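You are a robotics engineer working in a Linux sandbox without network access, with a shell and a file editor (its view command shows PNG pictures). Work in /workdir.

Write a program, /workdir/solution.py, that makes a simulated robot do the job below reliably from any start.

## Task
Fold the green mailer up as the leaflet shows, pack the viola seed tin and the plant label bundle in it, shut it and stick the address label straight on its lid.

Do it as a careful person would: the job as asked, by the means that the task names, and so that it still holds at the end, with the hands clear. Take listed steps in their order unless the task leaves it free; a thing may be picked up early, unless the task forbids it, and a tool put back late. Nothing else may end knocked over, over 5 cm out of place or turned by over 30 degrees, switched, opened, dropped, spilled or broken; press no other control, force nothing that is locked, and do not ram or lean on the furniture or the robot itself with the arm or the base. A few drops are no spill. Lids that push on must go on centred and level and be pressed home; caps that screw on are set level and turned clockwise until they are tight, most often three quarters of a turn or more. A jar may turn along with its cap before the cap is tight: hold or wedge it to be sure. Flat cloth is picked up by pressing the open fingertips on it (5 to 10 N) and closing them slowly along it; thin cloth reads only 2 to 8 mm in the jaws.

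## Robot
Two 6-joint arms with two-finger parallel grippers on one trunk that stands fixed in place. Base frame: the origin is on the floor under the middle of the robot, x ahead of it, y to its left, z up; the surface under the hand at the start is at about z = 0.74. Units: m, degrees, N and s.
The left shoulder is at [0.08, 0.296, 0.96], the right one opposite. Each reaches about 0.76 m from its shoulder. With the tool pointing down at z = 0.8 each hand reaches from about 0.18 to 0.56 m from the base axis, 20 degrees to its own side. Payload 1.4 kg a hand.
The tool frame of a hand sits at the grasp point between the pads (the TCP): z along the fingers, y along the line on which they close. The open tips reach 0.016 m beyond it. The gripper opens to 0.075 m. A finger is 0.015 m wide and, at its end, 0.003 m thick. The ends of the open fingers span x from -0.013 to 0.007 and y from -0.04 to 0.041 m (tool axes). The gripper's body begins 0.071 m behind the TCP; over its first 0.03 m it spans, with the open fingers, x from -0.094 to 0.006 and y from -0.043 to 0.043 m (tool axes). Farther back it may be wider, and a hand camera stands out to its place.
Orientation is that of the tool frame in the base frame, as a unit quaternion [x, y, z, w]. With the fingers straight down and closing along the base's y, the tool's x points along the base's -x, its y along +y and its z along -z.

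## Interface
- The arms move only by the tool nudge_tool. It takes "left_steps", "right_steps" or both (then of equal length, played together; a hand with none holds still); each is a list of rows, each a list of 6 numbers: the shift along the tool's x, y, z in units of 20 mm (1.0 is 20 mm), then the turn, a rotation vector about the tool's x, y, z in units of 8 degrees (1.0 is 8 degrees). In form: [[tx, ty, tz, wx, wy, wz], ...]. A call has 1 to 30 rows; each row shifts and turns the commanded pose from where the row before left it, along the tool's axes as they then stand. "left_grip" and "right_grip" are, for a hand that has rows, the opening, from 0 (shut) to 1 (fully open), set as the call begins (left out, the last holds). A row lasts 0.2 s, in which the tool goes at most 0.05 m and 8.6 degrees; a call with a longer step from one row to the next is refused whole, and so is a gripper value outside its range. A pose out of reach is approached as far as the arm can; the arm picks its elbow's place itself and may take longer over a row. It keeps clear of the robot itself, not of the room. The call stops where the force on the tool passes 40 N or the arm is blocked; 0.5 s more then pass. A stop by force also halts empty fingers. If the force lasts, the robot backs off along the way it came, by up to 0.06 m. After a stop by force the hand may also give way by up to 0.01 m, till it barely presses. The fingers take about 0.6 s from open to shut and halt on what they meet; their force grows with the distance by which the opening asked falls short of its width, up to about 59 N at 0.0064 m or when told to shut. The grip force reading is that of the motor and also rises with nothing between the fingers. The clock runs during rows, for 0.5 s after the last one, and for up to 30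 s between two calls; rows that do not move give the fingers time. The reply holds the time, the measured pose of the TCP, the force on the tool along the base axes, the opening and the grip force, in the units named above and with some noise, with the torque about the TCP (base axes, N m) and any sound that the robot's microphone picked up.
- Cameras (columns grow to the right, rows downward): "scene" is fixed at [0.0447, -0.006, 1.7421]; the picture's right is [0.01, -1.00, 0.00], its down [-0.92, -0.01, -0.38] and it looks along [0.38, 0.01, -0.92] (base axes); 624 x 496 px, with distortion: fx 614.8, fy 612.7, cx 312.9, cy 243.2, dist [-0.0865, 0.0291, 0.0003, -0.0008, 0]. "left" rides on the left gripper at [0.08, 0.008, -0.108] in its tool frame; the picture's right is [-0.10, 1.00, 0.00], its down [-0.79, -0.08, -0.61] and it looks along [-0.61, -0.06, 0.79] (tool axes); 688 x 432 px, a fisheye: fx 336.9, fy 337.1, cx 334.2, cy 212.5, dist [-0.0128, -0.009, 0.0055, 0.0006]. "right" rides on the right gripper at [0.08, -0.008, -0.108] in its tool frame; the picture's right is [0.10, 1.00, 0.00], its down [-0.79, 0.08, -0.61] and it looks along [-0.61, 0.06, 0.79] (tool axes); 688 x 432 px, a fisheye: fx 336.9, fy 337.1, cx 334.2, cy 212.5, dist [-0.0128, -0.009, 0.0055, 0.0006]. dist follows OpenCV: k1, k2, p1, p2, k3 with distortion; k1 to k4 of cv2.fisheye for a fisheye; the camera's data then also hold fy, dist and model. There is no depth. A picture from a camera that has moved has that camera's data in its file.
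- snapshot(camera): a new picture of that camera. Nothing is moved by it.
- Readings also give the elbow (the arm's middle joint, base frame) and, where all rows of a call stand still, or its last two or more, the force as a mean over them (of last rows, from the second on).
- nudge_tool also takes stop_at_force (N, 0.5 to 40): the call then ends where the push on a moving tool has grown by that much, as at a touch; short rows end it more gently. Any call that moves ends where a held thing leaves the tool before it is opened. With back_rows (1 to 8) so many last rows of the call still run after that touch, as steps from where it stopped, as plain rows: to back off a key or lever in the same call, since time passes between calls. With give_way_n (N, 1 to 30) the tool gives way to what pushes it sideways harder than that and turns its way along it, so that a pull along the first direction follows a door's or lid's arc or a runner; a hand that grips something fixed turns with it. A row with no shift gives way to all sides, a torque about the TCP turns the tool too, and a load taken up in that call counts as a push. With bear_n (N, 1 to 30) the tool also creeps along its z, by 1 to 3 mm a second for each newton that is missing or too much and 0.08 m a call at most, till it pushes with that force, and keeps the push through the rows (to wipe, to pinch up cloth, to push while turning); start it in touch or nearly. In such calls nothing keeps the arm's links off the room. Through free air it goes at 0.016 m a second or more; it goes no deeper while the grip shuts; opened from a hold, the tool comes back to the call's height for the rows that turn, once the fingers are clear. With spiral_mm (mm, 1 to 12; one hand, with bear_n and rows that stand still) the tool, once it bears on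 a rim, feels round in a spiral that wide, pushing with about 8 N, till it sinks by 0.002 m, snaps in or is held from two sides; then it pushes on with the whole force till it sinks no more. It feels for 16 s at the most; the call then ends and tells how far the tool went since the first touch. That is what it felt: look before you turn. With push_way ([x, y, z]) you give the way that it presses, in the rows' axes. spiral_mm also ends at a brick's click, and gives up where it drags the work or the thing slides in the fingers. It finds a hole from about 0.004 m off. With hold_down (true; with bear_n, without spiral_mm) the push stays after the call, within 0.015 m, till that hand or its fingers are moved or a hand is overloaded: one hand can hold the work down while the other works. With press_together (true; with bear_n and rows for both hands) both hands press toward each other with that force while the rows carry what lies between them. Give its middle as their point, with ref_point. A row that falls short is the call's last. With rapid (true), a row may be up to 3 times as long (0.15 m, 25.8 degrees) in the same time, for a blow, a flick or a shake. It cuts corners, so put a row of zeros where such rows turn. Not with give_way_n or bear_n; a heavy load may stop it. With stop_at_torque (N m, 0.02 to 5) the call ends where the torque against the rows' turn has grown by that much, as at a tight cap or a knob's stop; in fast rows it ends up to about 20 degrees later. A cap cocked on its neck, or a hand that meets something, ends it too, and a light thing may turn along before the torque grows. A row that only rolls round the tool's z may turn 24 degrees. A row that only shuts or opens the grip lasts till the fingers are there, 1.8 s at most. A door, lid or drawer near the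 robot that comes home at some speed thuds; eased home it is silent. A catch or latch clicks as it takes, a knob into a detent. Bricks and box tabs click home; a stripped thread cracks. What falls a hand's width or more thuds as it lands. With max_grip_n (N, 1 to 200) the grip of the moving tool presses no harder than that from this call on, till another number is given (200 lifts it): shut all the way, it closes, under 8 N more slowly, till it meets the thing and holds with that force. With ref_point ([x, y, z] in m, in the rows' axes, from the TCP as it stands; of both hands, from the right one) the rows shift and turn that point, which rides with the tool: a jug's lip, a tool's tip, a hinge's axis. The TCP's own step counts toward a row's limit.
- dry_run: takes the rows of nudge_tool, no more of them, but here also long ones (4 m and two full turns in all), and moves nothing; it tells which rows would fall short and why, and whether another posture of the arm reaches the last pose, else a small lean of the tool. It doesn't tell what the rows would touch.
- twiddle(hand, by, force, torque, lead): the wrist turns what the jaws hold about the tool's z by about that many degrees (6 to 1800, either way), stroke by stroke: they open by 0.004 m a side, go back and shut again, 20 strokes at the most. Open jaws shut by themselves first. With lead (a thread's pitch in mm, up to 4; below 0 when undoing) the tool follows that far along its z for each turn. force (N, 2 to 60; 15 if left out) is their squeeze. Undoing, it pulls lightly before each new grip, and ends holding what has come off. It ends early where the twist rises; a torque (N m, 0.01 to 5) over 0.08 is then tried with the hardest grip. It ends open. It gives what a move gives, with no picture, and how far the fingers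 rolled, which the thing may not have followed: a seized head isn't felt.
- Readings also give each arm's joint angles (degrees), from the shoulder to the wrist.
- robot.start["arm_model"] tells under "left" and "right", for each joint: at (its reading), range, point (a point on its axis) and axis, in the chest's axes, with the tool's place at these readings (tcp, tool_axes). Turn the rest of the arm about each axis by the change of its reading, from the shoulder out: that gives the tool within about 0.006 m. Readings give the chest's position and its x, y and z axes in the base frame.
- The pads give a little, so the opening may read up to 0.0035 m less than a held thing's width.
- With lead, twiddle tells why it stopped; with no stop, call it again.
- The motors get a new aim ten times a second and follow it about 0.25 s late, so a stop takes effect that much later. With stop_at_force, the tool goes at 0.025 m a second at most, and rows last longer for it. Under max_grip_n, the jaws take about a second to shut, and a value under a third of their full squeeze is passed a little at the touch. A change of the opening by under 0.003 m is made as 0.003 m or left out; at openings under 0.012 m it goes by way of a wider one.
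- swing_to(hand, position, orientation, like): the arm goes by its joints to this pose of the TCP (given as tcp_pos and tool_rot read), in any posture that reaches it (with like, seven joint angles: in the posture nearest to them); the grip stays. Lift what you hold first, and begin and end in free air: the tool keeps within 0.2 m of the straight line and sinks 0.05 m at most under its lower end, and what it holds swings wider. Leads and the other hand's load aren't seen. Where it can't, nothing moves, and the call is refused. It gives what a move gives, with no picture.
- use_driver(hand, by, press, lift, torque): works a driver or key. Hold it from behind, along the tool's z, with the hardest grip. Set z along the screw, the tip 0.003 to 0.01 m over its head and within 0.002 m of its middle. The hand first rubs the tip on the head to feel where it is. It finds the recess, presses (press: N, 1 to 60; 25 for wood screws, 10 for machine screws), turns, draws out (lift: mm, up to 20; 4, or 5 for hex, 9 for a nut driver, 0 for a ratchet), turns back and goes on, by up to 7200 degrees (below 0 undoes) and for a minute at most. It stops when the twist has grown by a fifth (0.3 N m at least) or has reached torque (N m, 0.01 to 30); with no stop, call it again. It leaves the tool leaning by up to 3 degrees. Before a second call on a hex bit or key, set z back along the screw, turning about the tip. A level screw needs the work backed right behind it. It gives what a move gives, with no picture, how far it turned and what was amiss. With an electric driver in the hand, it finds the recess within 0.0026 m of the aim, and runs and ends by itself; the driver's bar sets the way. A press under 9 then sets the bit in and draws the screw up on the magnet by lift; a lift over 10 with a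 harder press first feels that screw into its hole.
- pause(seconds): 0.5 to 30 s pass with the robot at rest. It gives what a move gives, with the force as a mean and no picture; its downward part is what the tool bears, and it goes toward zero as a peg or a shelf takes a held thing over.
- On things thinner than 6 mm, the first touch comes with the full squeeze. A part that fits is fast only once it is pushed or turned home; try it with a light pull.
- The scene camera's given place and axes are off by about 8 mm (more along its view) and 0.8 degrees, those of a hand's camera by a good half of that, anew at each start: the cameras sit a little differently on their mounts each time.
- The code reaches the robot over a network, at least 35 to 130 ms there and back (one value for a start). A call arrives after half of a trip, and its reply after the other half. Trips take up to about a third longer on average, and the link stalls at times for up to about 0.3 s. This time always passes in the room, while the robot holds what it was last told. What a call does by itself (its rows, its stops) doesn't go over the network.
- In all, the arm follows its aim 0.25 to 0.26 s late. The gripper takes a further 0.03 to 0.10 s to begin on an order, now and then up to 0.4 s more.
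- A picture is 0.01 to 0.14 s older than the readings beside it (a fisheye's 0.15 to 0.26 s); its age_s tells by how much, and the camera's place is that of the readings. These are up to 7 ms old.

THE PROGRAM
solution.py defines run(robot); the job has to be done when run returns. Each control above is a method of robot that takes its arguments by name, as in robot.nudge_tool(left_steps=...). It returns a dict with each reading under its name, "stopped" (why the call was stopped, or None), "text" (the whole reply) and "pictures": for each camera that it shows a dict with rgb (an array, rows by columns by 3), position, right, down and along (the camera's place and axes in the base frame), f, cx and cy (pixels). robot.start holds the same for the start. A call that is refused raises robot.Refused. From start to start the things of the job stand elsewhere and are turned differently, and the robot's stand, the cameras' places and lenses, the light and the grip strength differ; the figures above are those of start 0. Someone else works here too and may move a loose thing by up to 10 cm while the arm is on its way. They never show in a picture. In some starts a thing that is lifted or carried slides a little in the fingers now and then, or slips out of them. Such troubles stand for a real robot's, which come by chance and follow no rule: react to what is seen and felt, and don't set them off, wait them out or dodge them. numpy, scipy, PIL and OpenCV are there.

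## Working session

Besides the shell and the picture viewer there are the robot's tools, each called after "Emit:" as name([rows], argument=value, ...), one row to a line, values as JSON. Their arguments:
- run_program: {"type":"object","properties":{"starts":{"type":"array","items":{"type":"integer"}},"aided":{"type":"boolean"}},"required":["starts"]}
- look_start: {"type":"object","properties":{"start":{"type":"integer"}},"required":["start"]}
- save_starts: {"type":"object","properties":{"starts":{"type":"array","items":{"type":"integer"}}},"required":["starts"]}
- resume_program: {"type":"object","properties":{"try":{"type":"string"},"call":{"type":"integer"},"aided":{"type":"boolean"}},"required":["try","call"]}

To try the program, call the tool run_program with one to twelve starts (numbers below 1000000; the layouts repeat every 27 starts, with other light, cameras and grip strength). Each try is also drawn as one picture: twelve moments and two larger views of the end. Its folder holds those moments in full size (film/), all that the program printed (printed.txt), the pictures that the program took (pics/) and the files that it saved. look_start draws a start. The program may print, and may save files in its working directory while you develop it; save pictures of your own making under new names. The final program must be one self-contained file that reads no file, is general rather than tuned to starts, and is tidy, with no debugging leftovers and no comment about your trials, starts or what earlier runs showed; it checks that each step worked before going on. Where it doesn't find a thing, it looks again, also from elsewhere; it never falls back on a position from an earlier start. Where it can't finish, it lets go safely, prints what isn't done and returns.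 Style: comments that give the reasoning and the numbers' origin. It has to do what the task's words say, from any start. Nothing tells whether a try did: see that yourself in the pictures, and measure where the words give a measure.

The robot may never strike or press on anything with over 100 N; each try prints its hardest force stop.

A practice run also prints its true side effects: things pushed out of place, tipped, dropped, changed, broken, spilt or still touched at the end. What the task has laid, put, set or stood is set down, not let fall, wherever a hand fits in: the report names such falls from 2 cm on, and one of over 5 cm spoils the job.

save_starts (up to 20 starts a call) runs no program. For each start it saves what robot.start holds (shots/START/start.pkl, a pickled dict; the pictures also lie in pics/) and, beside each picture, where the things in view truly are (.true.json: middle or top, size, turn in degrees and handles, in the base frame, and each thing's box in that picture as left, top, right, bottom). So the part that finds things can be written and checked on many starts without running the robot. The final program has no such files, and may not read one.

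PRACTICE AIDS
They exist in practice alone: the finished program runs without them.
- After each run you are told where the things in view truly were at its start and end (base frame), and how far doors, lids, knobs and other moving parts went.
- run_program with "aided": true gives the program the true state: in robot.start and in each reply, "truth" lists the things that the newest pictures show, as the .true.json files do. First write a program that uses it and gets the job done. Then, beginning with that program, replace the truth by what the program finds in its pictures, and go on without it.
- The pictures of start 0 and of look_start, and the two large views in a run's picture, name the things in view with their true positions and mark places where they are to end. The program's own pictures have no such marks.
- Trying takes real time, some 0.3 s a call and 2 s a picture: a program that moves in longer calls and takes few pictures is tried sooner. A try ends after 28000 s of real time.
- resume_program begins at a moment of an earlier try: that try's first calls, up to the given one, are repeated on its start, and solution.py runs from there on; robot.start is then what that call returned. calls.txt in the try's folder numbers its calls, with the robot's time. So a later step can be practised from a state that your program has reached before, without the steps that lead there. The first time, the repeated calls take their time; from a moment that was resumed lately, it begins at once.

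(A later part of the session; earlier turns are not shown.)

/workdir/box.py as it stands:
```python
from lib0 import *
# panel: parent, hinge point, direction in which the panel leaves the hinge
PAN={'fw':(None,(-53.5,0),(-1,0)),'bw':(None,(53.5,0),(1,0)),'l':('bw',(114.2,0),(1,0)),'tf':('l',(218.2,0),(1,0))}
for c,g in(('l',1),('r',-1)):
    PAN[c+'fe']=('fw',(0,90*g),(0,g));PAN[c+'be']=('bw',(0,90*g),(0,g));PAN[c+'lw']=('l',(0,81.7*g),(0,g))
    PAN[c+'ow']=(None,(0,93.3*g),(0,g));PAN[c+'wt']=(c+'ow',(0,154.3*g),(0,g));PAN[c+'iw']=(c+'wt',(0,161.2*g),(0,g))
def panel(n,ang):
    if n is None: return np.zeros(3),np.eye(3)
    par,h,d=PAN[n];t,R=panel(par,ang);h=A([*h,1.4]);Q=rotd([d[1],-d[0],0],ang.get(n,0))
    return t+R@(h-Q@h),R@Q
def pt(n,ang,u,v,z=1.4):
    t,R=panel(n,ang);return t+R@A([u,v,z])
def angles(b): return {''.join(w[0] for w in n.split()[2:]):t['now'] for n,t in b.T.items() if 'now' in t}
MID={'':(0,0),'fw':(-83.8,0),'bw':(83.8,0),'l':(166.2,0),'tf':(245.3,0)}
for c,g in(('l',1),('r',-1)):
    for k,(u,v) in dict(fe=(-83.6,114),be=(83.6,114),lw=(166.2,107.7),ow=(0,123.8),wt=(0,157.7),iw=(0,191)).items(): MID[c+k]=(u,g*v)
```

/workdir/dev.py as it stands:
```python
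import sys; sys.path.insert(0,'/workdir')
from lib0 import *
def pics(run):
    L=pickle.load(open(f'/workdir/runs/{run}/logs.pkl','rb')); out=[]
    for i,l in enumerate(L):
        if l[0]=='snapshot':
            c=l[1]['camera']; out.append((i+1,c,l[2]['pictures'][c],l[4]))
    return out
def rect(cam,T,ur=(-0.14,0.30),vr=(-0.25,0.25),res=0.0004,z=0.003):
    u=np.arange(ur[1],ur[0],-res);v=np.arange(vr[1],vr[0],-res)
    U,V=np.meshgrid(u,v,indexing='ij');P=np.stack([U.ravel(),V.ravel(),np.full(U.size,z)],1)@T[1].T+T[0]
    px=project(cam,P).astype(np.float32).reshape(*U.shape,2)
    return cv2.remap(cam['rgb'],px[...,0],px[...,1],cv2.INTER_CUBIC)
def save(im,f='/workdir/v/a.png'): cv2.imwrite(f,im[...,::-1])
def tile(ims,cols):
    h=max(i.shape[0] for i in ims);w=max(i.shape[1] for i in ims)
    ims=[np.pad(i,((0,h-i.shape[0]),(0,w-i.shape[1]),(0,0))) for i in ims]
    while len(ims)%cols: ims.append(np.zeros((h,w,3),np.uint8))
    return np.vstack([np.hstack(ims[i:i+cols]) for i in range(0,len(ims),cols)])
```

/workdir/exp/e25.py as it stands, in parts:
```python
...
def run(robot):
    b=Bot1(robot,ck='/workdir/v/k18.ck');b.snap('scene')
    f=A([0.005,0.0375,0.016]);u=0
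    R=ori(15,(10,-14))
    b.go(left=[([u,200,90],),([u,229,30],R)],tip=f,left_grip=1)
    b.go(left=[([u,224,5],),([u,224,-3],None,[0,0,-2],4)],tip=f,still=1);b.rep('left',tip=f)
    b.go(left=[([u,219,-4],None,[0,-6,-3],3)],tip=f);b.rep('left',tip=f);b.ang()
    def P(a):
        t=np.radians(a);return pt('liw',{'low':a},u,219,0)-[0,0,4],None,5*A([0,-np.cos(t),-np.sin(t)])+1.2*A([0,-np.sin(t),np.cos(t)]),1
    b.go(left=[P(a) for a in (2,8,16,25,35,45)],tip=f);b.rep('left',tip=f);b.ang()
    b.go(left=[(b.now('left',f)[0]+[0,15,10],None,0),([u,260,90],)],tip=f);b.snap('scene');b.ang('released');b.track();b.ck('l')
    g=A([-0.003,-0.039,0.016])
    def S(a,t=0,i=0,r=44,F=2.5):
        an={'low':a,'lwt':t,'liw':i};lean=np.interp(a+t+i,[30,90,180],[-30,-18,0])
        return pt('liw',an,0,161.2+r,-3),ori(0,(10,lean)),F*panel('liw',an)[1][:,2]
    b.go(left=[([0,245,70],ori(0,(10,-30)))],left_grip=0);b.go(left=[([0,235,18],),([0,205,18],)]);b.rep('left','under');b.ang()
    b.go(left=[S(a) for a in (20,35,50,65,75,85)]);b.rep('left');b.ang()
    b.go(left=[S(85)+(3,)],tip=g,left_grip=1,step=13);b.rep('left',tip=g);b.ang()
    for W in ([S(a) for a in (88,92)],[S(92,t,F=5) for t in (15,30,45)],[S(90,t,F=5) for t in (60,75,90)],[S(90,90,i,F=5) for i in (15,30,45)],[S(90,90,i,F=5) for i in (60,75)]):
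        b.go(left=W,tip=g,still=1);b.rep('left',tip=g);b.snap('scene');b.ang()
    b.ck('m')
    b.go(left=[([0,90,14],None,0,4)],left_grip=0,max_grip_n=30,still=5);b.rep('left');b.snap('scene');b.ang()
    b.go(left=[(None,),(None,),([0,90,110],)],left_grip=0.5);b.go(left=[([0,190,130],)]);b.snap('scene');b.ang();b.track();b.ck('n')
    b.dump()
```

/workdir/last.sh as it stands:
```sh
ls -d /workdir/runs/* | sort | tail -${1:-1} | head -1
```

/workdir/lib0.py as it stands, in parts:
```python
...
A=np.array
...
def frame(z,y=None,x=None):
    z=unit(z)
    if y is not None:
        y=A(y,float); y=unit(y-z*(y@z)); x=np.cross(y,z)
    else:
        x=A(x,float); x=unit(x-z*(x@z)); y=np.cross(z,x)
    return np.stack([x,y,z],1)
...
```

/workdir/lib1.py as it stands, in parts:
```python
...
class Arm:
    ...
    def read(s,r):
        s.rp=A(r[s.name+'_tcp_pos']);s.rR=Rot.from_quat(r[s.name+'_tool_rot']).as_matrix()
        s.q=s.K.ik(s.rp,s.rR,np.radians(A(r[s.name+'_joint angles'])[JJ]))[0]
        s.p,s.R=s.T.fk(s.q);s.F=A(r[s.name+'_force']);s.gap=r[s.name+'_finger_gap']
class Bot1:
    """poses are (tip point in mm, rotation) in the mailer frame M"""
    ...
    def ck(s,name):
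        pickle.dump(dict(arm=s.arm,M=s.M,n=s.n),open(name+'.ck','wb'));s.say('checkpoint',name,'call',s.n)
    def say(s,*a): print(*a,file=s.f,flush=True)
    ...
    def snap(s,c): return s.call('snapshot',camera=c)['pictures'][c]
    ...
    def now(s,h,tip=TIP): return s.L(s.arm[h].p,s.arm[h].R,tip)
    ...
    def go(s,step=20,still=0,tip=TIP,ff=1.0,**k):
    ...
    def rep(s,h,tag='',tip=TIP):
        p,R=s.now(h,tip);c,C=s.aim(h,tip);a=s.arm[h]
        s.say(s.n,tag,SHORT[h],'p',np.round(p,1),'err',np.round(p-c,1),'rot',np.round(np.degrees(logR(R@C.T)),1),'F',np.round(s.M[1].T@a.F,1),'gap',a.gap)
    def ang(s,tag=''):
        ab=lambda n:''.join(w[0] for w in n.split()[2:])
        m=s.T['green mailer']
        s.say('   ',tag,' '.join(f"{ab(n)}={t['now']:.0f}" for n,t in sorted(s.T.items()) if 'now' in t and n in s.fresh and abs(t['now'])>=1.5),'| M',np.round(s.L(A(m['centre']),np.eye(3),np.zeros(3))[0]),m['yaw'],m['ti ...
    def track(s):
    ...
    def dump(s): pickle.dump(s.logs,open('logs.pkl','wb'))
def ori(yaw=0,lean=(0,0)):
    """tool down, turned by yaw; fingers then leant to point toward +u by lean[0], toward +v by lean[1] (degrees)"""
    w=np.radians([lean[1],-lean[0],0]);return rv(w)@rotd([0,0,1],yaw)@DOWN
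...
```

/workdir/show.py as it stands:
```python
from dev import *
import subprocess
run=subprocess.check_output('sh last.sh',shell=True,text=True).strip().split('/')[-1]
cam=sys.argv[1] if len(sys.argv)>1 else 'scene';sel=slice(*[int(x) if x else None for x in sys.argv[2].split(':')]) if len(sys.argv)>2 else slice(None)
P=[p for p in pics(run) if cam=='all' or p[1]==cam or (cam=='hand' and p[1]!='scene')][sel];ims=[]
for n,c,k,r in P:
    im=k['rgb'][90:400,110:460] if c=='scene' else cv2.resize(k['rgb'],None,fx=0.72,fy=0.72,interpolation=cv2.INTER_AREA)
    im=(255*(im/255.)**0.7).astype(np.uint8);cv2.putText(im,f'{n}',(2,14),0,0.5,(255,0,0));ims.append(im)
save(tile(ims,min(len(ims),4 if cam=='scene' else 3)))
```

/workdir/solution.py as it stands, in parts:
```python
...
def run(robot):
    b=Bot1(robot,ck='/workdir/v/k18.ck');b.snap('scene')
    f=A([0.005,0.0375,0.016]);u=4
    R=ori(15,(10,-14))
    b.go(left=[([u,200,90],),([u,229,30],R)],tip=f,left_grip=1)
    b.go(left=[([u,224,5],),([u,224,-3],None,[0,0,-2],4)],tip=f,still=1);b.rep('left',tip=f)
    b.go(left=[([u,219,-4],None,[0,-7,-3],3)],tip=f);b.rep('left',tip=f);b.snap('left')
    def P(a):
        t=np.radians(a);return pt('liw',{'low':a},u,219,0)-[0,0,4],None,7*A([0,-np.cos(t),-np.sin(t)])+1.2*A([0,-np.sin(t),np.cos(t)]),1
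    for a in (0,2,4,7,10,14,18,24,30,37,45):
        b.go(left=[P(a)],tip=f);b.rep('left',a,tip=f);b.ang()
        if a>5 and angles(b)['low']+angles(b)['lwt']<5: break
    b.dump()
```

Emit:
resume_program(try="031_start18", call=136, aided=true)

```text
start 18: the program ran to its end; ended at 256 s after 16 calls; force stops 0; side effects: sp box is still touched; picture: runs/034_start18/film.png
truly, at the start (base frame, m): green mailer middle [0.361, 0.026, 0.741], turned -80.0 degrees; viola seed tin middle [0.336, 0.333, 0.748], turned -84.0 degrees; green mailer inside top [0.365, 0.027, 0.743], turned -80.0 degrees; plant label bundle middle [0.573, 0.271, 0.748], turned 88.0 degrees; address label middle [0.583, -0.3, 0.815], turned -84.0 degrees; green mailer left inner wall middle [0.327, 0.214, 0.741], turned to 0.0 degrees (shut 90.0, open 0.0); green mailer left wall top middle [0.333, 0.182, 0.741], turned to 0.0 degrees (shut 90.0, open 0.0); green mailer left outer wall middle [0.339, 0.148, 0.741], turned to -0.0 degrees (shut 90.0, open 0.0); green mailer left front ear middle [0.259, 0.123, 0.741], turned to -0.0 degrees (shut 90.0, open 0.0); green mailer left back ear middle [0.422, 0.152, 0.741], turned to 0.0 degrees (shut 90.0, open 0.0); green mailer right front ear middle [0.3, -0.1, 0.741], turned to -0.0 degrees (shut 90.0, open 0.0); green mailer front wall middle [0.278, 0.011, 0.741], turned to 0.0 degrees (shut 90.0, open 0.0); green mailer right outer wall middle [0.383, -0.096, 0.741], turned to -0.0 degrees (shut 90.0, open 0.0); green mailer right wall top middle [0.389, -0.129, 0.741], turned to 0.0 degrees (shut 90.0, open 0.0); green mailer right inner wall middle [0.395, -0.162, 0.741], turned to 0.0 degrees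 (shut 90.0, open 0.0); green mailer left lid wing middle [0.506, 0.158, 0.741], turned to 0.0 degrees (shut 90.0, open 0.0)
truly, at the end (base frame, m): green mailer middle [0.406, 0.011, 0.741], turned -85.0 degrees; viola seed tin middle [0.336, 0.333, 0.748], turned -84.0 degrees; green mailer inside top [0.41, 0.011, 0.743], turned -85.0 degrees; plant label bundle middle [0.573, 0.271, 0.748], turned 88.0 degrees; address label middle [0.583, -0.3, 0.815], turned -84.0 degrees; green mailer right outer wall middle [0.417, -0.112, 0.742], turned to 0.2 degrees (shut 90.0, open 0.0); green mailer front wall middle [0.341, 0.005, 0.769], turned to 66.2 degrees (shut 90.0, open 0.0); green mailer right front ear middle [0.351, -0.108, 0.768], turned to -0.9 degrees (shut 90.0, open 0.0); green mailer right back ear middle [0.487, -0.096, 0.765], turned to 0.1 degrees (shut 90.0, open 0.0); green mailer back wall middle [0.478, 0.017, 0.766], turned to 53.4 degrees (shut 90.0, open 0.0); green mailer left back ear middle [0.45, 0.111, 0.778], turned to 75.5 degrees (shut 90.0, open 0.0); green mailer left front ear middle [0.355, 0.099, 0.778], turned to 85.4 degrees (shut 90.0, open 0.0); green mailer right wall top middle [0.42, -0.146, 0.742], turned to 0.5 degrees (shut 90.0, open 0.0); green mailer left outer wall middle [0.395, 0.135, 0.741], turned to -0.0 degrees (shut 90.0, open 0.0); green mailer left wall top middle [0.392, 0.168, 0.742], turned to 8.9 degrees (shut 90.0, open 0.0); green mailer left lid wing middle [0.517, 0.126, 0.833], turned to 2.1 degrees (shut 90.0, open 0.0)
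truly, parts that move: green mailer left inner wall turns from 90 (shut) to 0 (open) degrees: 0 at the start, -1.6 to 14.8 on the way, -1.6 at the end; green mailer left wall top turns from 90 (shut) to 0 (open) degrees: 0 at the start, 0 to 28.8 on the way, 8.9 at the end; green mailer left outer wall turns from 90 (shut) to 0 (open) degrees: -0 at the start, -0 to 9.5 on the way, -0 at the end; green mailer left front ear turns from 90 (shut) to 0 (open) degrees: -0 at the start, -0 to 85.4 on the way, 85.4 at the end; green mailer left back ear turns from 90 (shut) to 0 (open) degrees: 0 at the start, 0 to 75.6 on the way, 75.5 at the end; green mailer right front ear turns from 90 (shut) to 0 (open) degrees: -0 at the start, -1 to -0 on the way, -0.9 at the end; green mailer front wall turns from 90 (shut) to 0 (open) degrees: 0 at the start, 0 to 66.2 on the way, 66.2 at the end; green mailer right outer wall turns from 90 (shut) to 0 (open) degrees: -0 at the start, -0 to 0.2 on the way, 0.2 at the end
```

```bash
cd /workdir; cat $(sh last.sh)/log.txt | sed 's/bw=.*lfe=85//; s/| M.*//' | paste - - 
```

```text
139  L p [ -1.3 225.1  -4.6] err [-5.3  1.1 -1.6] rot [0.4 1.  0. ] F [-1.   1.4  6.4] gap 0.0751	140  L p [ -0.1 215.2  -4.2] err [-4.1 -3.8 -0.2] rot [-0.5  0.9 -0.1] F [-2.2  7.9  6.9] gap 0.0751
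142 0 L p [  0.3 215.1  -3.6] err [-3.7 -3.9  0.4] rot [-0.   0.9  0.2] F [-2.1  6.9  2.4] gap 0.0751	      
143 2 L p [  0.7 215.    2.1] err [-3.3 -3.9  1.8] rot [-0.   1.1  0.1] F [ 0.4  6.4 -1.4] gap 0.0751	      low=2 
144 4 L p [  0.7 214.4   7.3] err [-3.3 -4.4  2.5] rot [-0.1  1.   0.1] F [ 1.7  6.9 -1.9] gap 0.0751	      liw=3 low=2 lwt=3 
145 7 L p [  0.5 213.5  12.9] err [-3.5 -4.7  1.6] rot [-0.1  1.  -0. ] F [-0.3  6.9 -0.3] gap 0.0751	      liw=5 low=2 lwt=5 
146 10 L p [  0.4 212.2  19.4] err [-3.6 -5.1  1.6] rot [-0.3  1.2  0.3] F [ 1.1  4.7 -0.7] gap 0.0751	      liw=7 low=3 lwt=8 
147 14 L p [  0.3 208.9  28.2] err [-3.7 -6.7  1.7] rot [-0.4  0.9  0.2] F [-0.1  5.5 -1. ] gap 0.0751	      liw=11 low=3 lwt=12 
148 18 L p [  0.3 205.6  35.9] err [-3.7 -7.7  1. ] rot [-0.5  1.1 -0.1] F [-0.5  4.5  0.1] gap 0.0751	      liw=14 low=5 lwt=14 
149 24 L p [  0.3 199.3  48.1] err [-3.7 -9.4  0.9] rot [-0.7  0.8  0. ] F [1.6 4.3 0.1] gap 0.0751	      liw=15 low=8 lwt=19 
150 30 L p [ -0.  190.4  58.6] err [ -4.  -12.5  -0.5] rot [-1.4  1.  -0.5] F [-0.3  2.3  0.3] gap 0.0751	      liw=15 low=10 lwt=29 
151 37 L p [ -1.9 169.5  70.1] err [ -5.9 -25.   -1.8] rot [-3.9  0.8 -0.7] F [ 1.1 -0.4 -1.9] gap 0.0751	      liw=-2 lwt=9 
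152 45 L p [ -3.  157.5  82.1] err [ -7.  -25.6  -3.2] rot [-4.3  1.7 -0.9] F [ 1.1 -0.5 -1.6] gap 0.0751	      llw=2 lwt=9 
```

```bash
cd /workdir
cat > exp/e27.py <<'EOF'
import sys; sys.path.insert(0,'/workdir')
from lib1 import *
from box import *
def run(robot):
    b=Bot1(robot,ck='/workdir/v/k18.ck');b.snap('scene')
    f=A([0.005,0.0375,0.016]);u=4
    R=ori(15,(10,-14))
    b.go(left=[([u,200,90],),([u,229,30],R)],tip=f,left_grip=1)
    b.go(left=[([u,224,5],),([u,224,-3],None,[0,0,-2],4)],tip=f,still=1)
    b.go(left=[([u,219,-4],None,[0,-7,-3],3)],tip=f);b.rep('left',tip=f)
    def P(a):
        t=np.radians(a);return pt('liw',{'lwt':a/2,'liw':a/2},u,219,0)-[0,0,4],None,6*A([0,-np.cos(t),-np.sin(t)])+1.5*A([0,-np.sin(t),np.cos(t)]),1
    b.go(left=[P(a) for a in (4,16,30,44,58,72)],tip=f);b.rep('left',tip=f);b.ang()
    b.go(left=[(b.now('left',f)[0]+[0,10,15],None,0),([u,240,90],)],tip=f);b.snap('scene');b.ang('released');b.track();b.ck('l')
    if angles(b)['lwt']<8: return
    def G(a,t,back=0,F=0):
        an={'low':a,'lwt':t/2,'liw':t/2};R=panel('liw',an)[1];d=R[:,1]
        return pt('liw',an,0,200)+back*d,frame(-d,y=R[:,2]*-1),F*panel('low',an)[1][:,2]
    p,R,_=G(0,36,45);b.say(R[:,0])
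    b.go(left=[(p+[0,0,25],R),(p-[0,0,6],)],left_grip=0.35)
    b.go(left=[(G(0,36)[0]-[0,0,4],)],still=1,step=10);b.rep('left')
    b.go(left=[(None,)],left_grip=0,max_grip_n=30,still=5);b.rep('left');b.ang()
    b.go(left=[G(a,np.interp(a,[0,50],[36,15]),0,2) for a in np.linspace(0,94,12)[1:]],still=1);b.rep('left');b.snap('scene');b.ang()
    b.go(left=[G(a,15,0,0) for a in (80,65,55)]);b.ang()
    b.go(left=[(None,),(None,),G(55,15,50)],left_grip=0.66,max_grip_n=200);b.snap('scene');b.ang();b.track();b.ck('m')
    b.dump()
EOF
cp exp/e27.py solution.py
```

```text
(no output)
```

Emit:
resume_program(try="031_start18", call=136, aided=true)

```text
start 18: the program ran to its end; ended at 250 s after 7 calls; force stops 0; side effects: sp box is still touched; picture: runs/035_start18/film.png
truly, at the start (base frame, m): green mailer middle [0.361, 0.026, 0.741], turned -80.0 degrees; viola seed tin middle [0.336, 0.333, 0.748], turned -84.0 degrees; green mailer inside top [0.365, 0.027, 0.743], turned -80.0 degrees; plant label bundle middle [0.573, 0.271, 0.748], turned 88.0 degrees; address label middle [0.583, -0.3, 0.815], turned -84.0 degrees; green mailer left inner wall middle [0.327, 0.214, 0.741], turned to 0.0 degrees (shut 90.0, open 0.0); green mailer left wall top middle [0.333, 0.182, 0.741], turned to 0.0 degrees (shut 90.0, open 0.0); green mailer left outer wall middle [0.339, 0.148, 0.741], turned to -0.0 degrees (shut 90.0, open 0.0); green mailer left front ear middle [0.259, 0.123, 0.741], turned to -0.0 degrees (shut 90.0, open 0.0); green mailer left back ear middle [0.422, 0.152, 0.741], turned to 0.0 degrees (shut 90.0, open 0.0); green mailer right front ear middle [0.3, -0.1, 0.741], turned to -0.0 degrees (shut 90.0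, open 0.0); green mailer front wall middle [0.278, 0.011, 0.741], turned to 0.0 degrees (shut 90.0, open 0.0); green mailer right outer wall middle [0.383, -0.096, 0.741], turned to -0.0 degrees (shut 90.0, open 0.0); green mailer right wall top middle [0.389, -0.129, 0.741], turned to 0.0 degrees (shut 90.0, open 0.0); green mailer right inner wall middle [0.395, -0.162, 0.741], turned to 0.0 degrees (shut 90.0, open 0.0); green mailer left lid wing middle [0.506, 0.158, 0.741], turned to 0.0 degrees (shut 90.0, open 0.0)
truly, at the end (base frame, m): green mailer middle [0.406, 0.011, 0.741], turned -85.0 degrees; viola seed tin middle [0.336, 0.333, 0.748], turned -84.0 degrees; green mailer inside top [0.41, 0.012, 0.743], turned -85.0 degrees; plant label bundle middle [0.573, 0.271, 0.748], turned 88.0 degrees; address label middle [0.583, -0.3, 0.815], turned -84.0 degrees; green mailer right outer wall middle [0.417, -0.112, 0.742], turned to 0.2 degrees (shut 90.0, open 0.0); green mailer front wall middle [0.341, 0.006, 0.769], turned to 66.2 degrees (shut 90.0, open 0.0); green mailer right front ear middle [0.351, -0.107, 0.768], turned to -1.0 degrees (shut 90.0, open 0.0); green mailer right back ear middle [0.486, -0.096, 0.765], turned to 0.1 degrees (shut 90.0, open 0.0); green mailer back wall middle [0.477, 0.018, 0.766], turned to 53.4 degrees (shut 90.0, open 0.0); green mailer right wall top middle [0.42, -0.146, 0.742], turned to 0.6 degrees (shut 90.0, open 0.0); green mailer left inner wall middle [0.389, 0.201, 0.75], turned to 8.3 degrees (shut 90.0, open 0.0); green mailer left wall top middle [0.392, 0.169, 0.742], turned to 7.3 degrees (shut 90.0, open 0.0); green mailer right inner wall middle [0.423, -0.179, 0.742], turned to -0.0 degrees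 (shut 90.0, open 0.0); green mailer left back ear middle [0.45, 0.111, 0.778], turned to 75.5 degrees (shut 90.0, open 0.0); green mailer left outer wall middle [0.395, 0.135, 0.741], turned to -0.0 degrees (shut 90.0, open 0.0)
truly, parts that move: green mailer left inner wall turns from 90 (shut) to 0 (open) degrees: 0 at the start, -0.1 to 28.8 on the way, 8.3 at the end; green mailer left wall top turns from 90 (shut) to 0 (open) degrees: 0 at the start, 0 to 27.3 on the way, 7.3 at the end; green mailer left outer wall turns from 90 (shut) to 0 (open) degrees: -0 at the start, -0 to -0 on the way, -0 at the end; green mailer left front ear turns from 90 (shut) to 0 (open) degrees: -0 at the start, -0 to 85.4 on the way, 85.4 at the end; green mailer left back ear turns from 90 (shut) to 0 (open) degrees: 0 at the start, 0 to 75.6 on the way, 75.5 at the end; green mailer right front ear turns from 90 (shut) to 0 (open) degrees: -0 at the start, -1 to -0 on the way, -1 at the end; green mailer front wall turns from 90 (shut) to 0 (open) degrees: 0 at the start, 0 to 66.2 on the way, 66.2 at the end; green mailer right outer wall turns from 90 (shut) to 0 (open) degrees: -0 at the start, -0 to 0.2 on the way, 0.2 at the end
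```

```bash
cd /workdir; cat $(sh last.sh)/log.txt
```

```text
140  L p [ -0.3 215.2  -4. ] err [-4.3 -3.8  0. ] rot [-0.4  0.8  0.1] F [-1.8  8.1  8.1] gap 0.0751
141  L p [ -0.5 189.4  48.7] err [-4.5 10.3 -7.3] rot [2.8 1.  0.1] F [1.4 3.9 2.1] gap 0.0751
     bw=53 fw=66 lbe=76 lfe=85 liw=29 lwt=27 | M [ 0. -1.  1.] -85.0 0 
    released bw=53 fw=66 lbe=76 liw=8 lwt=7 | M [ 0. -1.  1.] -85.0 0 
   track [406.   11.5] 5.1 res 1.1 12
checkpoint l call 143
```

```bash
cd /workdir; python - <<'EOF'
s=open('exp/e27.py').read()
s=s.replace("{'lwt':a/2,'liw':a/2},u,219,0)","{'low':a*.16,'lwt':a*.42,'liw':a*.42},u,219,0)").replace("+1.5*A","+2.2*A").replace("(4,16,30,44,58,72)","(4,16,30,44,58,72,84)").replace("['lwt']<8","['lwt']<5")
open('exp/e27.py','w').write(s)
EOF
cp exp/e27.py solution.py
```

```text
(no output)
```

Emit:
resume_program(try="031_start18", call=136, aided=true)

```text
start 18: the program ran to its end; ended at 266 s after 15 calls; force stops 0; side effects: sp box is still touched; picture: runs/036_start18/film.png
truly, at the start (base frame, m): green mailer middle [0.361, 0.026, 0.741], turned -80.0 degrees; viola seed tin middle [0.336, 0.333, 0.748], turned -84.0 degrees; green mailer inside top [0.365, 0.027, 0.743], turned -80.0 degrees; plant label bundle middle [0.573, 0.271, 0.748], turned 88.0 degrees; address label middle [0.583, -0.3, 0.815], turned -84.0 degrees; green mailer left inner wall middle [0.327, 0.214, 0.741], turned to 0.0 degrees (shut 90.0, open 0.0); green mailer left wall top middle [0.333, 0.182, 0.741], turned to 0.0 degrees (shut 90.0, open 0.0); green mailer left outer wall middle [0.339, 0.148, 0.741], turned to -0.0 degrees (shut 90.0, open 0.0); green mailer left front ear middle [0.259, 0.123, 0.741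], turned to -0.0 degrees (shut 90.0, open 0.0); green mailer left back ear middle [0.422, 0.152, 0.741], turned to 0.0 degrees (shut 90.0, open 0.0); green mailer right front ear middle [0.3, -0.1, 0.741], turned to -0.0 degrees (shut 90.0, open 0.0); green mailer front wall middle [0.278, 0.011, 0.741], turned to 0.0 degrees (shut 90.0, open 0.0); green mailer right outer wall middle [0.383, -0.096, 0.741], turned to -0.0 degrees (shut 90.0, open 0.0); green mailer right wall top middle [0.389, -0.129, 0.741], turned to 0.0 degrees (shut 90.0, open 0.0); green mailer right inner wall middle [0.395, -0.162, 0.741], turned to 0.0 degrees (shut 90.0, open 0.0); green mailer left lid wing middle [0.506, 0.158, 0.741], turned to 0.0 degrees (shut 90.0, open 0.0)
truly, at the end (base frame, m): green mailer middle [0.408, 0.012, 0.741], turned -86.0 degrees; viola seed tin middle [0.336, 0.333, 0.748], turned -84.0 degrees; green mailer inside top [0.412, 0.013, 0.743], turned -86.0 degrees; plant label bundle middle [0.573, 0.271, 0.748], turned 88.0 degrees; address label middle [0.583, -0.3, 0.815], turned -84.0 degrees; green mailer right outer wall middle [0.417, -0.111, 0.742], turned to 0.9 degrees (shut 90.0, open 0.0); green mailer left inner wall middle [0.396, 0.167, 0.816], turned to 4.5 degrees (shut 90.0, open 0.0); green mailer front wall middle [0.342, 0.007, 0.769], turned to 66.2 degrees (shut 90.0, open 0.0); green mailer right front ear middle [0.351, -0.106, 0.768], turned to -0.9 degrees (shut 90.0, open 0.0); green mailer right back ear middle [0.487, -0.095, 0.765], turned to 0.1 degrees (shut 90.0, open 0.0); green mailer back wall middle [0.479, 0.018, 0.766], turned to 53.6 degrees (shut 90.0, open 0.0); green mailer right wall top middle [0.42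, -0.145, 0.742], turned to 0.5 degrees (shut 90.0, open 0.0); green mailer left wall top middle [0.397, 0.151, 0.787], turned to 13.3 degrees (shut 90.0, open 0.0); green mailer right inner wall middle [0.422, -0.178, 0.743], turned to -0.0 degrees (shut 90.0, open 0.0); green mailer left outer wall middle [0.399, 0.127, 0.763], turned to 44.2 degrees (shut 90.0, open 0.0); green mailer left front ear middle [0.357, 0.1, 0.778], turned to 85.4 degrees (shut 90.0, open 0.0)
truly, parts that move: green mailer left inner wall turns from 90 (shut) to 0 (open) degrees: 0 at the start, -0.1 to 13.2 on the way, 4.5 at the end; green mailer left wall top turns from 90 (shut) to 0 (open) degrees: 0 at the start, 0 to 21.6 on the way, 13.3 at the end; green mailer left outer wall turns from 90 (shut) to 0 (open) degrees: -0 at the start, -0 to 92.3 on the way, 44.2 at the end; green mailer left front ear turns from 90 (shut) to 0 (open) degrees: -0 at the start, -0 to 94.9 on the way, 85.4 at the end; green mailer left back ear turns from 90 (shut) to 0 (open) degrees: 0 at the start, 0 to 93.7 on the way, 75.6 at the end; green mailer right front ear turns from 90 (shut) to 0 (open) degrees: -0 at the start, -1 to -0 on the way, -0.9 at the end; green mailer front wall turns from 90 (shut) to 0 (open) degrees: 0 at the start, 0 to 66.2 on the way, 66.2 at the end; green mailer right outer wall turns from 90 (shut) to 0 (open) degrees: -0 at the start, -0 to 1.3 on the way, 0.9 at the end
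```

```bash
cd /workdir; cat $(sh last.sh)/log.txt
```

```text
140  L p [ -0.3 215.2  -4. ] err [-4.3 -3.8  0. ] rot [-0.4  0.8  0.1] F [-1.8  8.1  8.1] gap 0.0751
141  L p [ -4.9 157.8  64.9] err [-8.9 -6.8 -9.2] rot [-0.5  1.6 -0.8] F [-0.4 -0.1 -0.2] gap 0.0751
     bw=53 fw=66 lbe=76 lfe=85 liw=4 lwt=15 | M [ 0. -1.  1.] -85.0 0 
    released bw=53 fw=66 lbe=76 liw=4 lwt=15 | M [ 0. -1.  1.] -85.0 0 
   track [405.9  11.5] 5.1 res 1.2 12
checkpoint l call 143
[-1.  0.  0.]
145  L p [ -3.9 191.2  18.5] err [-3.9 -1.1 -3.9] rot [ 0.3  0.6 -0.5] F [0.2 1.2 0.4] gap 0.0262
146  L p [ -5.3 189.1  20.2] err [-5.3 -3.2 -2.1] rot [-0.8  1.2 -0.1] F [-1.6 -1.1  2.2] gap 0.0024
     bw=53 fw=66 lbe=76 lfe=85 liw=13 lwt=22 | M [ 0. -0.  1.] -85.0 0 
147  L p [ -5.4  75.  100.2] err [-5.4  0.  -5.5] rot [ 0.8  0.9 -0.2] F [-2.5  3.8 -1.2] gap 0.0024
     bw=53 fw=66 lbe=94 lfe=95 liw=3 low=92 lwt=14 | M [2. 0. 2.] -86.0 0 
     bw=53 fw=66 lbe=76 lfe=85 liw=4 low=54 lwt=12 | M [2. 0. 2.] -86.0 1 
     bw=54 fw=66 lfe=85 liw=4 low=44 lwt=13 | M [2. 0. 1.] -86.0 0 
   track [407.7  12.4] 4.4 res 0.8 12
checkpoint m call 151
```

```bash
cd /workdir; cp runs/036_start18/m.ck v/m18.ck
cat > exp/e28.py <<'EOF'
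import sys; sys.path.insert(0,'/workdir')
from lib1 import *
from box import *
def run(robot):
    b=Bot1(robot,ck='/workdir/v/m18.ck');b.snap('scene')
    g=A([-0.003,-0.0265,0.016]);o=A([-0.003,0.0248,0.016])
    def S(a,t,r=38,F=2.5,lean=-28):
        an={'low':a,'lwt':t/2,'liw':t/2}
        return pt('liw',an,0,161.2+r,-3),ori(0,(20,lean)),F*panel('liw',an)[1][:,2]
    p=S(44,17)[0]
    b.go(left=[(p+[0,45,50],ori(0,(20,-28))),(p+[0,30,-5],),(p+[0,5,-3],)],tip=g)
    for W in ([S(a,20) for a in (55,70,85,92)],[S(92,t,F=3.5) for t in (35,50,65)],[S(92,t,F=3.5) for t in (80,95)]):
        b.go(left=W,tip=g,still=1);b.rep('left',tip=g);b.ang()
    b.snap('scene');b.ck('n')
    for z,lean in ((36,-15),(22,0)):
        b.go(left=[([0,95,z],ori(0,(20,lean)),[0,-2,-2],3)],tip=o,still=1);b.rep('left',tip=o);b.ang()
    b.snap('scene');b.ck('o')
    b.go(left=[([0,90,20],None,0,4)],left_grip=0,max_grip_n=30,still=5);b.rep('left');b.snap('scene');b.ang()
    b.go(left=[(None,),(None,),([-25,90,100],)],left_grip=0.4);b.go(left=[([-20,190,130],)]);b.snap('scene');b.ang();b.track();b.ck('p')
    b.dump()
EOF
cp exp/e28.py solution.py
```

```text
(no output)
```

Emit:
resume_program(try="036_start18", call=151, aided=true)

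```text
start 18: the program ran to its end; ended at 283 s after 14 calls; force stops 0; side effects: none; picture: runs/037_start18/film.png
truly, at the start (base frame, m): green mailer middle [0.361, 0.026, 0.741], turned -80.0 degrees; viola seed tin middle [0.336, 0.333, 0.748], turned -84.0 degrees; green mailer inside top [0.365, 0.027, 0.743], turned -80.0 degrees; plant label bundle middle [0.573, 0.271, 0.748], turned 88.0 degrees; address label middle [0.583, -0.3, 0.815], turned -84.0 degrees; green mailer left inner wall middle [0.327, 0.214, 0.741], turned to 0.0 degrees (shut 90.0, open 0.0); green mailer left wall top middle [0.333, 0.182, 0.741], turned to 0.0 degrees (shut 90.0, open 0.0); green mailer left outer wall middle [0.339, 0.148, 0.741], turned to -0.0 degrees (shut 90.0, open 0.0); green mailer left front ear middle [0.259, 0.123, 0.741], turned to -0.0 degrees (shut 90.0, open 0.0); green mailer left back ear middle [0.422, 0.152, 0.741], turned to 0.0 degrees (shut 90.0, open 0.0); green mailer right front ear middle [0.3, -0.1, 0.741], turned to -0.0 degrees (shut 90.0, open 0.0); green mailer front wall middle [0.278, 0.011, 0.741], turned to 0.0 degrees (shut 90.0, open 0.0); green mailer right outer wall middle [0.383, -0.096, 0.741], turned to -0.0 degrees (shut 90.0, open 0.0); green mailer right wall top middle [0.389, -0.129, 0.741], turned to 0.0 degrees (shut 90.0, open 0.0); green mailer right inner wall middle [0.395, -0.162, 0.741], turned to 0.0 degrees (shut 90.0, open 0.0); green mailer left lid wing middle [0.506, 0.158, 0.741], turned to 0.0 degrees (shut 90.0, open 0.0)
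truly, at the end (base frame, m): green mailer middle [0.408, 0.013, 0.741], turned -85.0 degrees; viola seed tin middle [0.336, 0.333, 0.748], turned -84.0 degrees; green mailer inside top [0.412, 0.013, 0.743], turned -85.0 degrees; plant label bundle middle [0.573, 0.271, 0.748], turned 88.0 degrees; address label middle [0.583, -0.3, 0.815], turned -84.0 degrees; green mailer right outer wall middle [0.42, -0.111, 0.742], turned to 0.5 degrees (shut 90.0, open 0.0); green mailer front wall middle [0.343, 0.007, 0.769], turned to 66.5 degrees (shut 90.0, open 0.0); green mailer right front ear middle [0.354, -0.106, 0.768], turned to -0.8 degrees (shut 90.0, open 0.0); green mailer back wall middle [0.478, 0.019, 0.767], turned to 57.5 degrees (shut 90.0, open 0.0); green mailer right back ear middle [0.488, -0.094, 0.766], turned to 0.3 degrees (shut 90.0, open 0.0); green mailer right wall top middle [0.423, -0.144, 0.742], turned to 1.1 degrees (shut 90.0, open 0.0); green mailer left inner wall middle [0.398, 0.123, 0.816], turned to 60.3 degrees (shut 90.0, open 0.0); green mailer left wall top middle [0.396, 0.145, 0.792], turned to 26.1 degrees (shut 90.0, open 0.0); green mailer right inner wall middle [0.426, -0.177, 0.743], turned to -0.0 degrees (shut 90.0, open 0.0); green mailer right lid wing middle [0.532, -0.08, 0.837], turned to 0.1 degrees (shut 90.0, open 0.0); green mailer lid middle [0.522, 0.024, 0.837], turned to 0.0 degrees (shut 90.0, open 0.0)
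truly, parts that move: green mailer left inner wall turns from 90 (shut) to 0 (open) degrees: 0 at the start, -0.1 to 109.9 on the way, 60.3 at the end; green mailer left wall top turns from 90 (shut) to 0 (open) degrees: 0 at the start, 0 to 51.7 on the way, 26.1 at the end; green mailer left outer wall turns from 90 (shut) to 0 (open) degrees: -0 at the start, -0 to 94.2 on the way, 62.5 at the end; green mailer left front ear turns from 90 (shut) to 0 (open) degrees: -0 at the start, -0 to 102.1 on the way, 85.4 at the end; green mailer left back ear turns from 90 (shut) to 0 (open) degrees: 0 at the start, 0 to 99.4 on the way, 75.6 at the end; green mailer right front ear turns from 90 (shut) to 0 (open) degrees: -0 at the start, -1 to -0 on the way, -0.8 at the end; green mailer front wall turns from 90 (shut) to 0 (open) degrees: 0 at the start, 0 to 66.5 on the way, 66.5 at the end; green mailer right outer wall turns from 90 (shut) to 0 (open) degrees: -0 at the start, -0 to 1.3 on the way, 0.5 at the end
```

```bash
cd /workdir; cat $(sh last.sh)/log.txt; python show.py scene 1:
```

```text
154  L p [ -1.8  73.3 106. ] err [-1.8 -6.2 -0. ] rot [-0.8  0.2 -1. ] F [-1.7  1.4  0.3] gap 0.0496
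     bw=54 fw=66 lbe=86 lfe=87 liw=10 low=86 lwt=25 | M [ 0. -0.  1.] -86.0 0 
155  L p [-2.  49.1 83.6] err [-2.  -4.9 -3.3] rot [-0.4  0.3 -0.8] F [-0.5  0.4  2.6] gap 0.0496
     bw=54 fw=66 lbe=93 lfe=91 liw=20 low=89 lwt=46 | M [ 0. -0.  1.] -86.0 0 
156  L p [-1.8 47.5 61.2] err [-1.8 -0.1 -5.3] rot [ 0.1  0.3 -0.3] F [ 0.2 -0.7  4.5] gap 0.0496
     bw=55 fw=66 lbe=95 lfe=95 liw=44 low=90 lwt=52 | M [ 0. -0.  1.] -86.0 0 
checkpoint n call 157
158  L p [ 0.8 88.3 39.4] err [ 0.8 -6.7  3.4] rot [-1.8  0.1 -0.4] F [-1.4  2.4  4.3] gap 0.0496
     bw=56 fw=66 lbe=99 lfe=102 liw=59 low=94 lwt=44 | M [ 0. -0.  1.] -86.0 0 
159  L p [ 1.1 89.8 32.5] err [ 1.1 -5.2 10.5] rot [-0.8 -0.3 -0. ] F [0.1 2.3 6. ] gap 0.0496
     bw=56 fw=66 lbe=93 lfe=93 liw=99 low=91 lwt=28 | M [ 0. -0.  1.] -85.0 0 
checkpoint o call 160
161  L p [ 3.8 76.8 33.7] err [  3.8 -13.2  13.7] rot [-3.6 -0.9  0.2] F [ 0.7 -0.4  5.9] gap 0.0357
     bw=57 fw=66 lbe=88 lfe=89 liw=110 low=88 lwt=27 | M [ 0. -0.  1.] -86.0 0 
  ! 163 stopped in row 6 (left hand): the held thing left the tool; the commanded pose is now the measured one
     bw=58 fw=66 liw=60 lwt=26 | M [0. 1. 1.] -85.0 0 
   track [408.2  15.4] 5.3 res 11.9 12
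checkpoint p call 165
```

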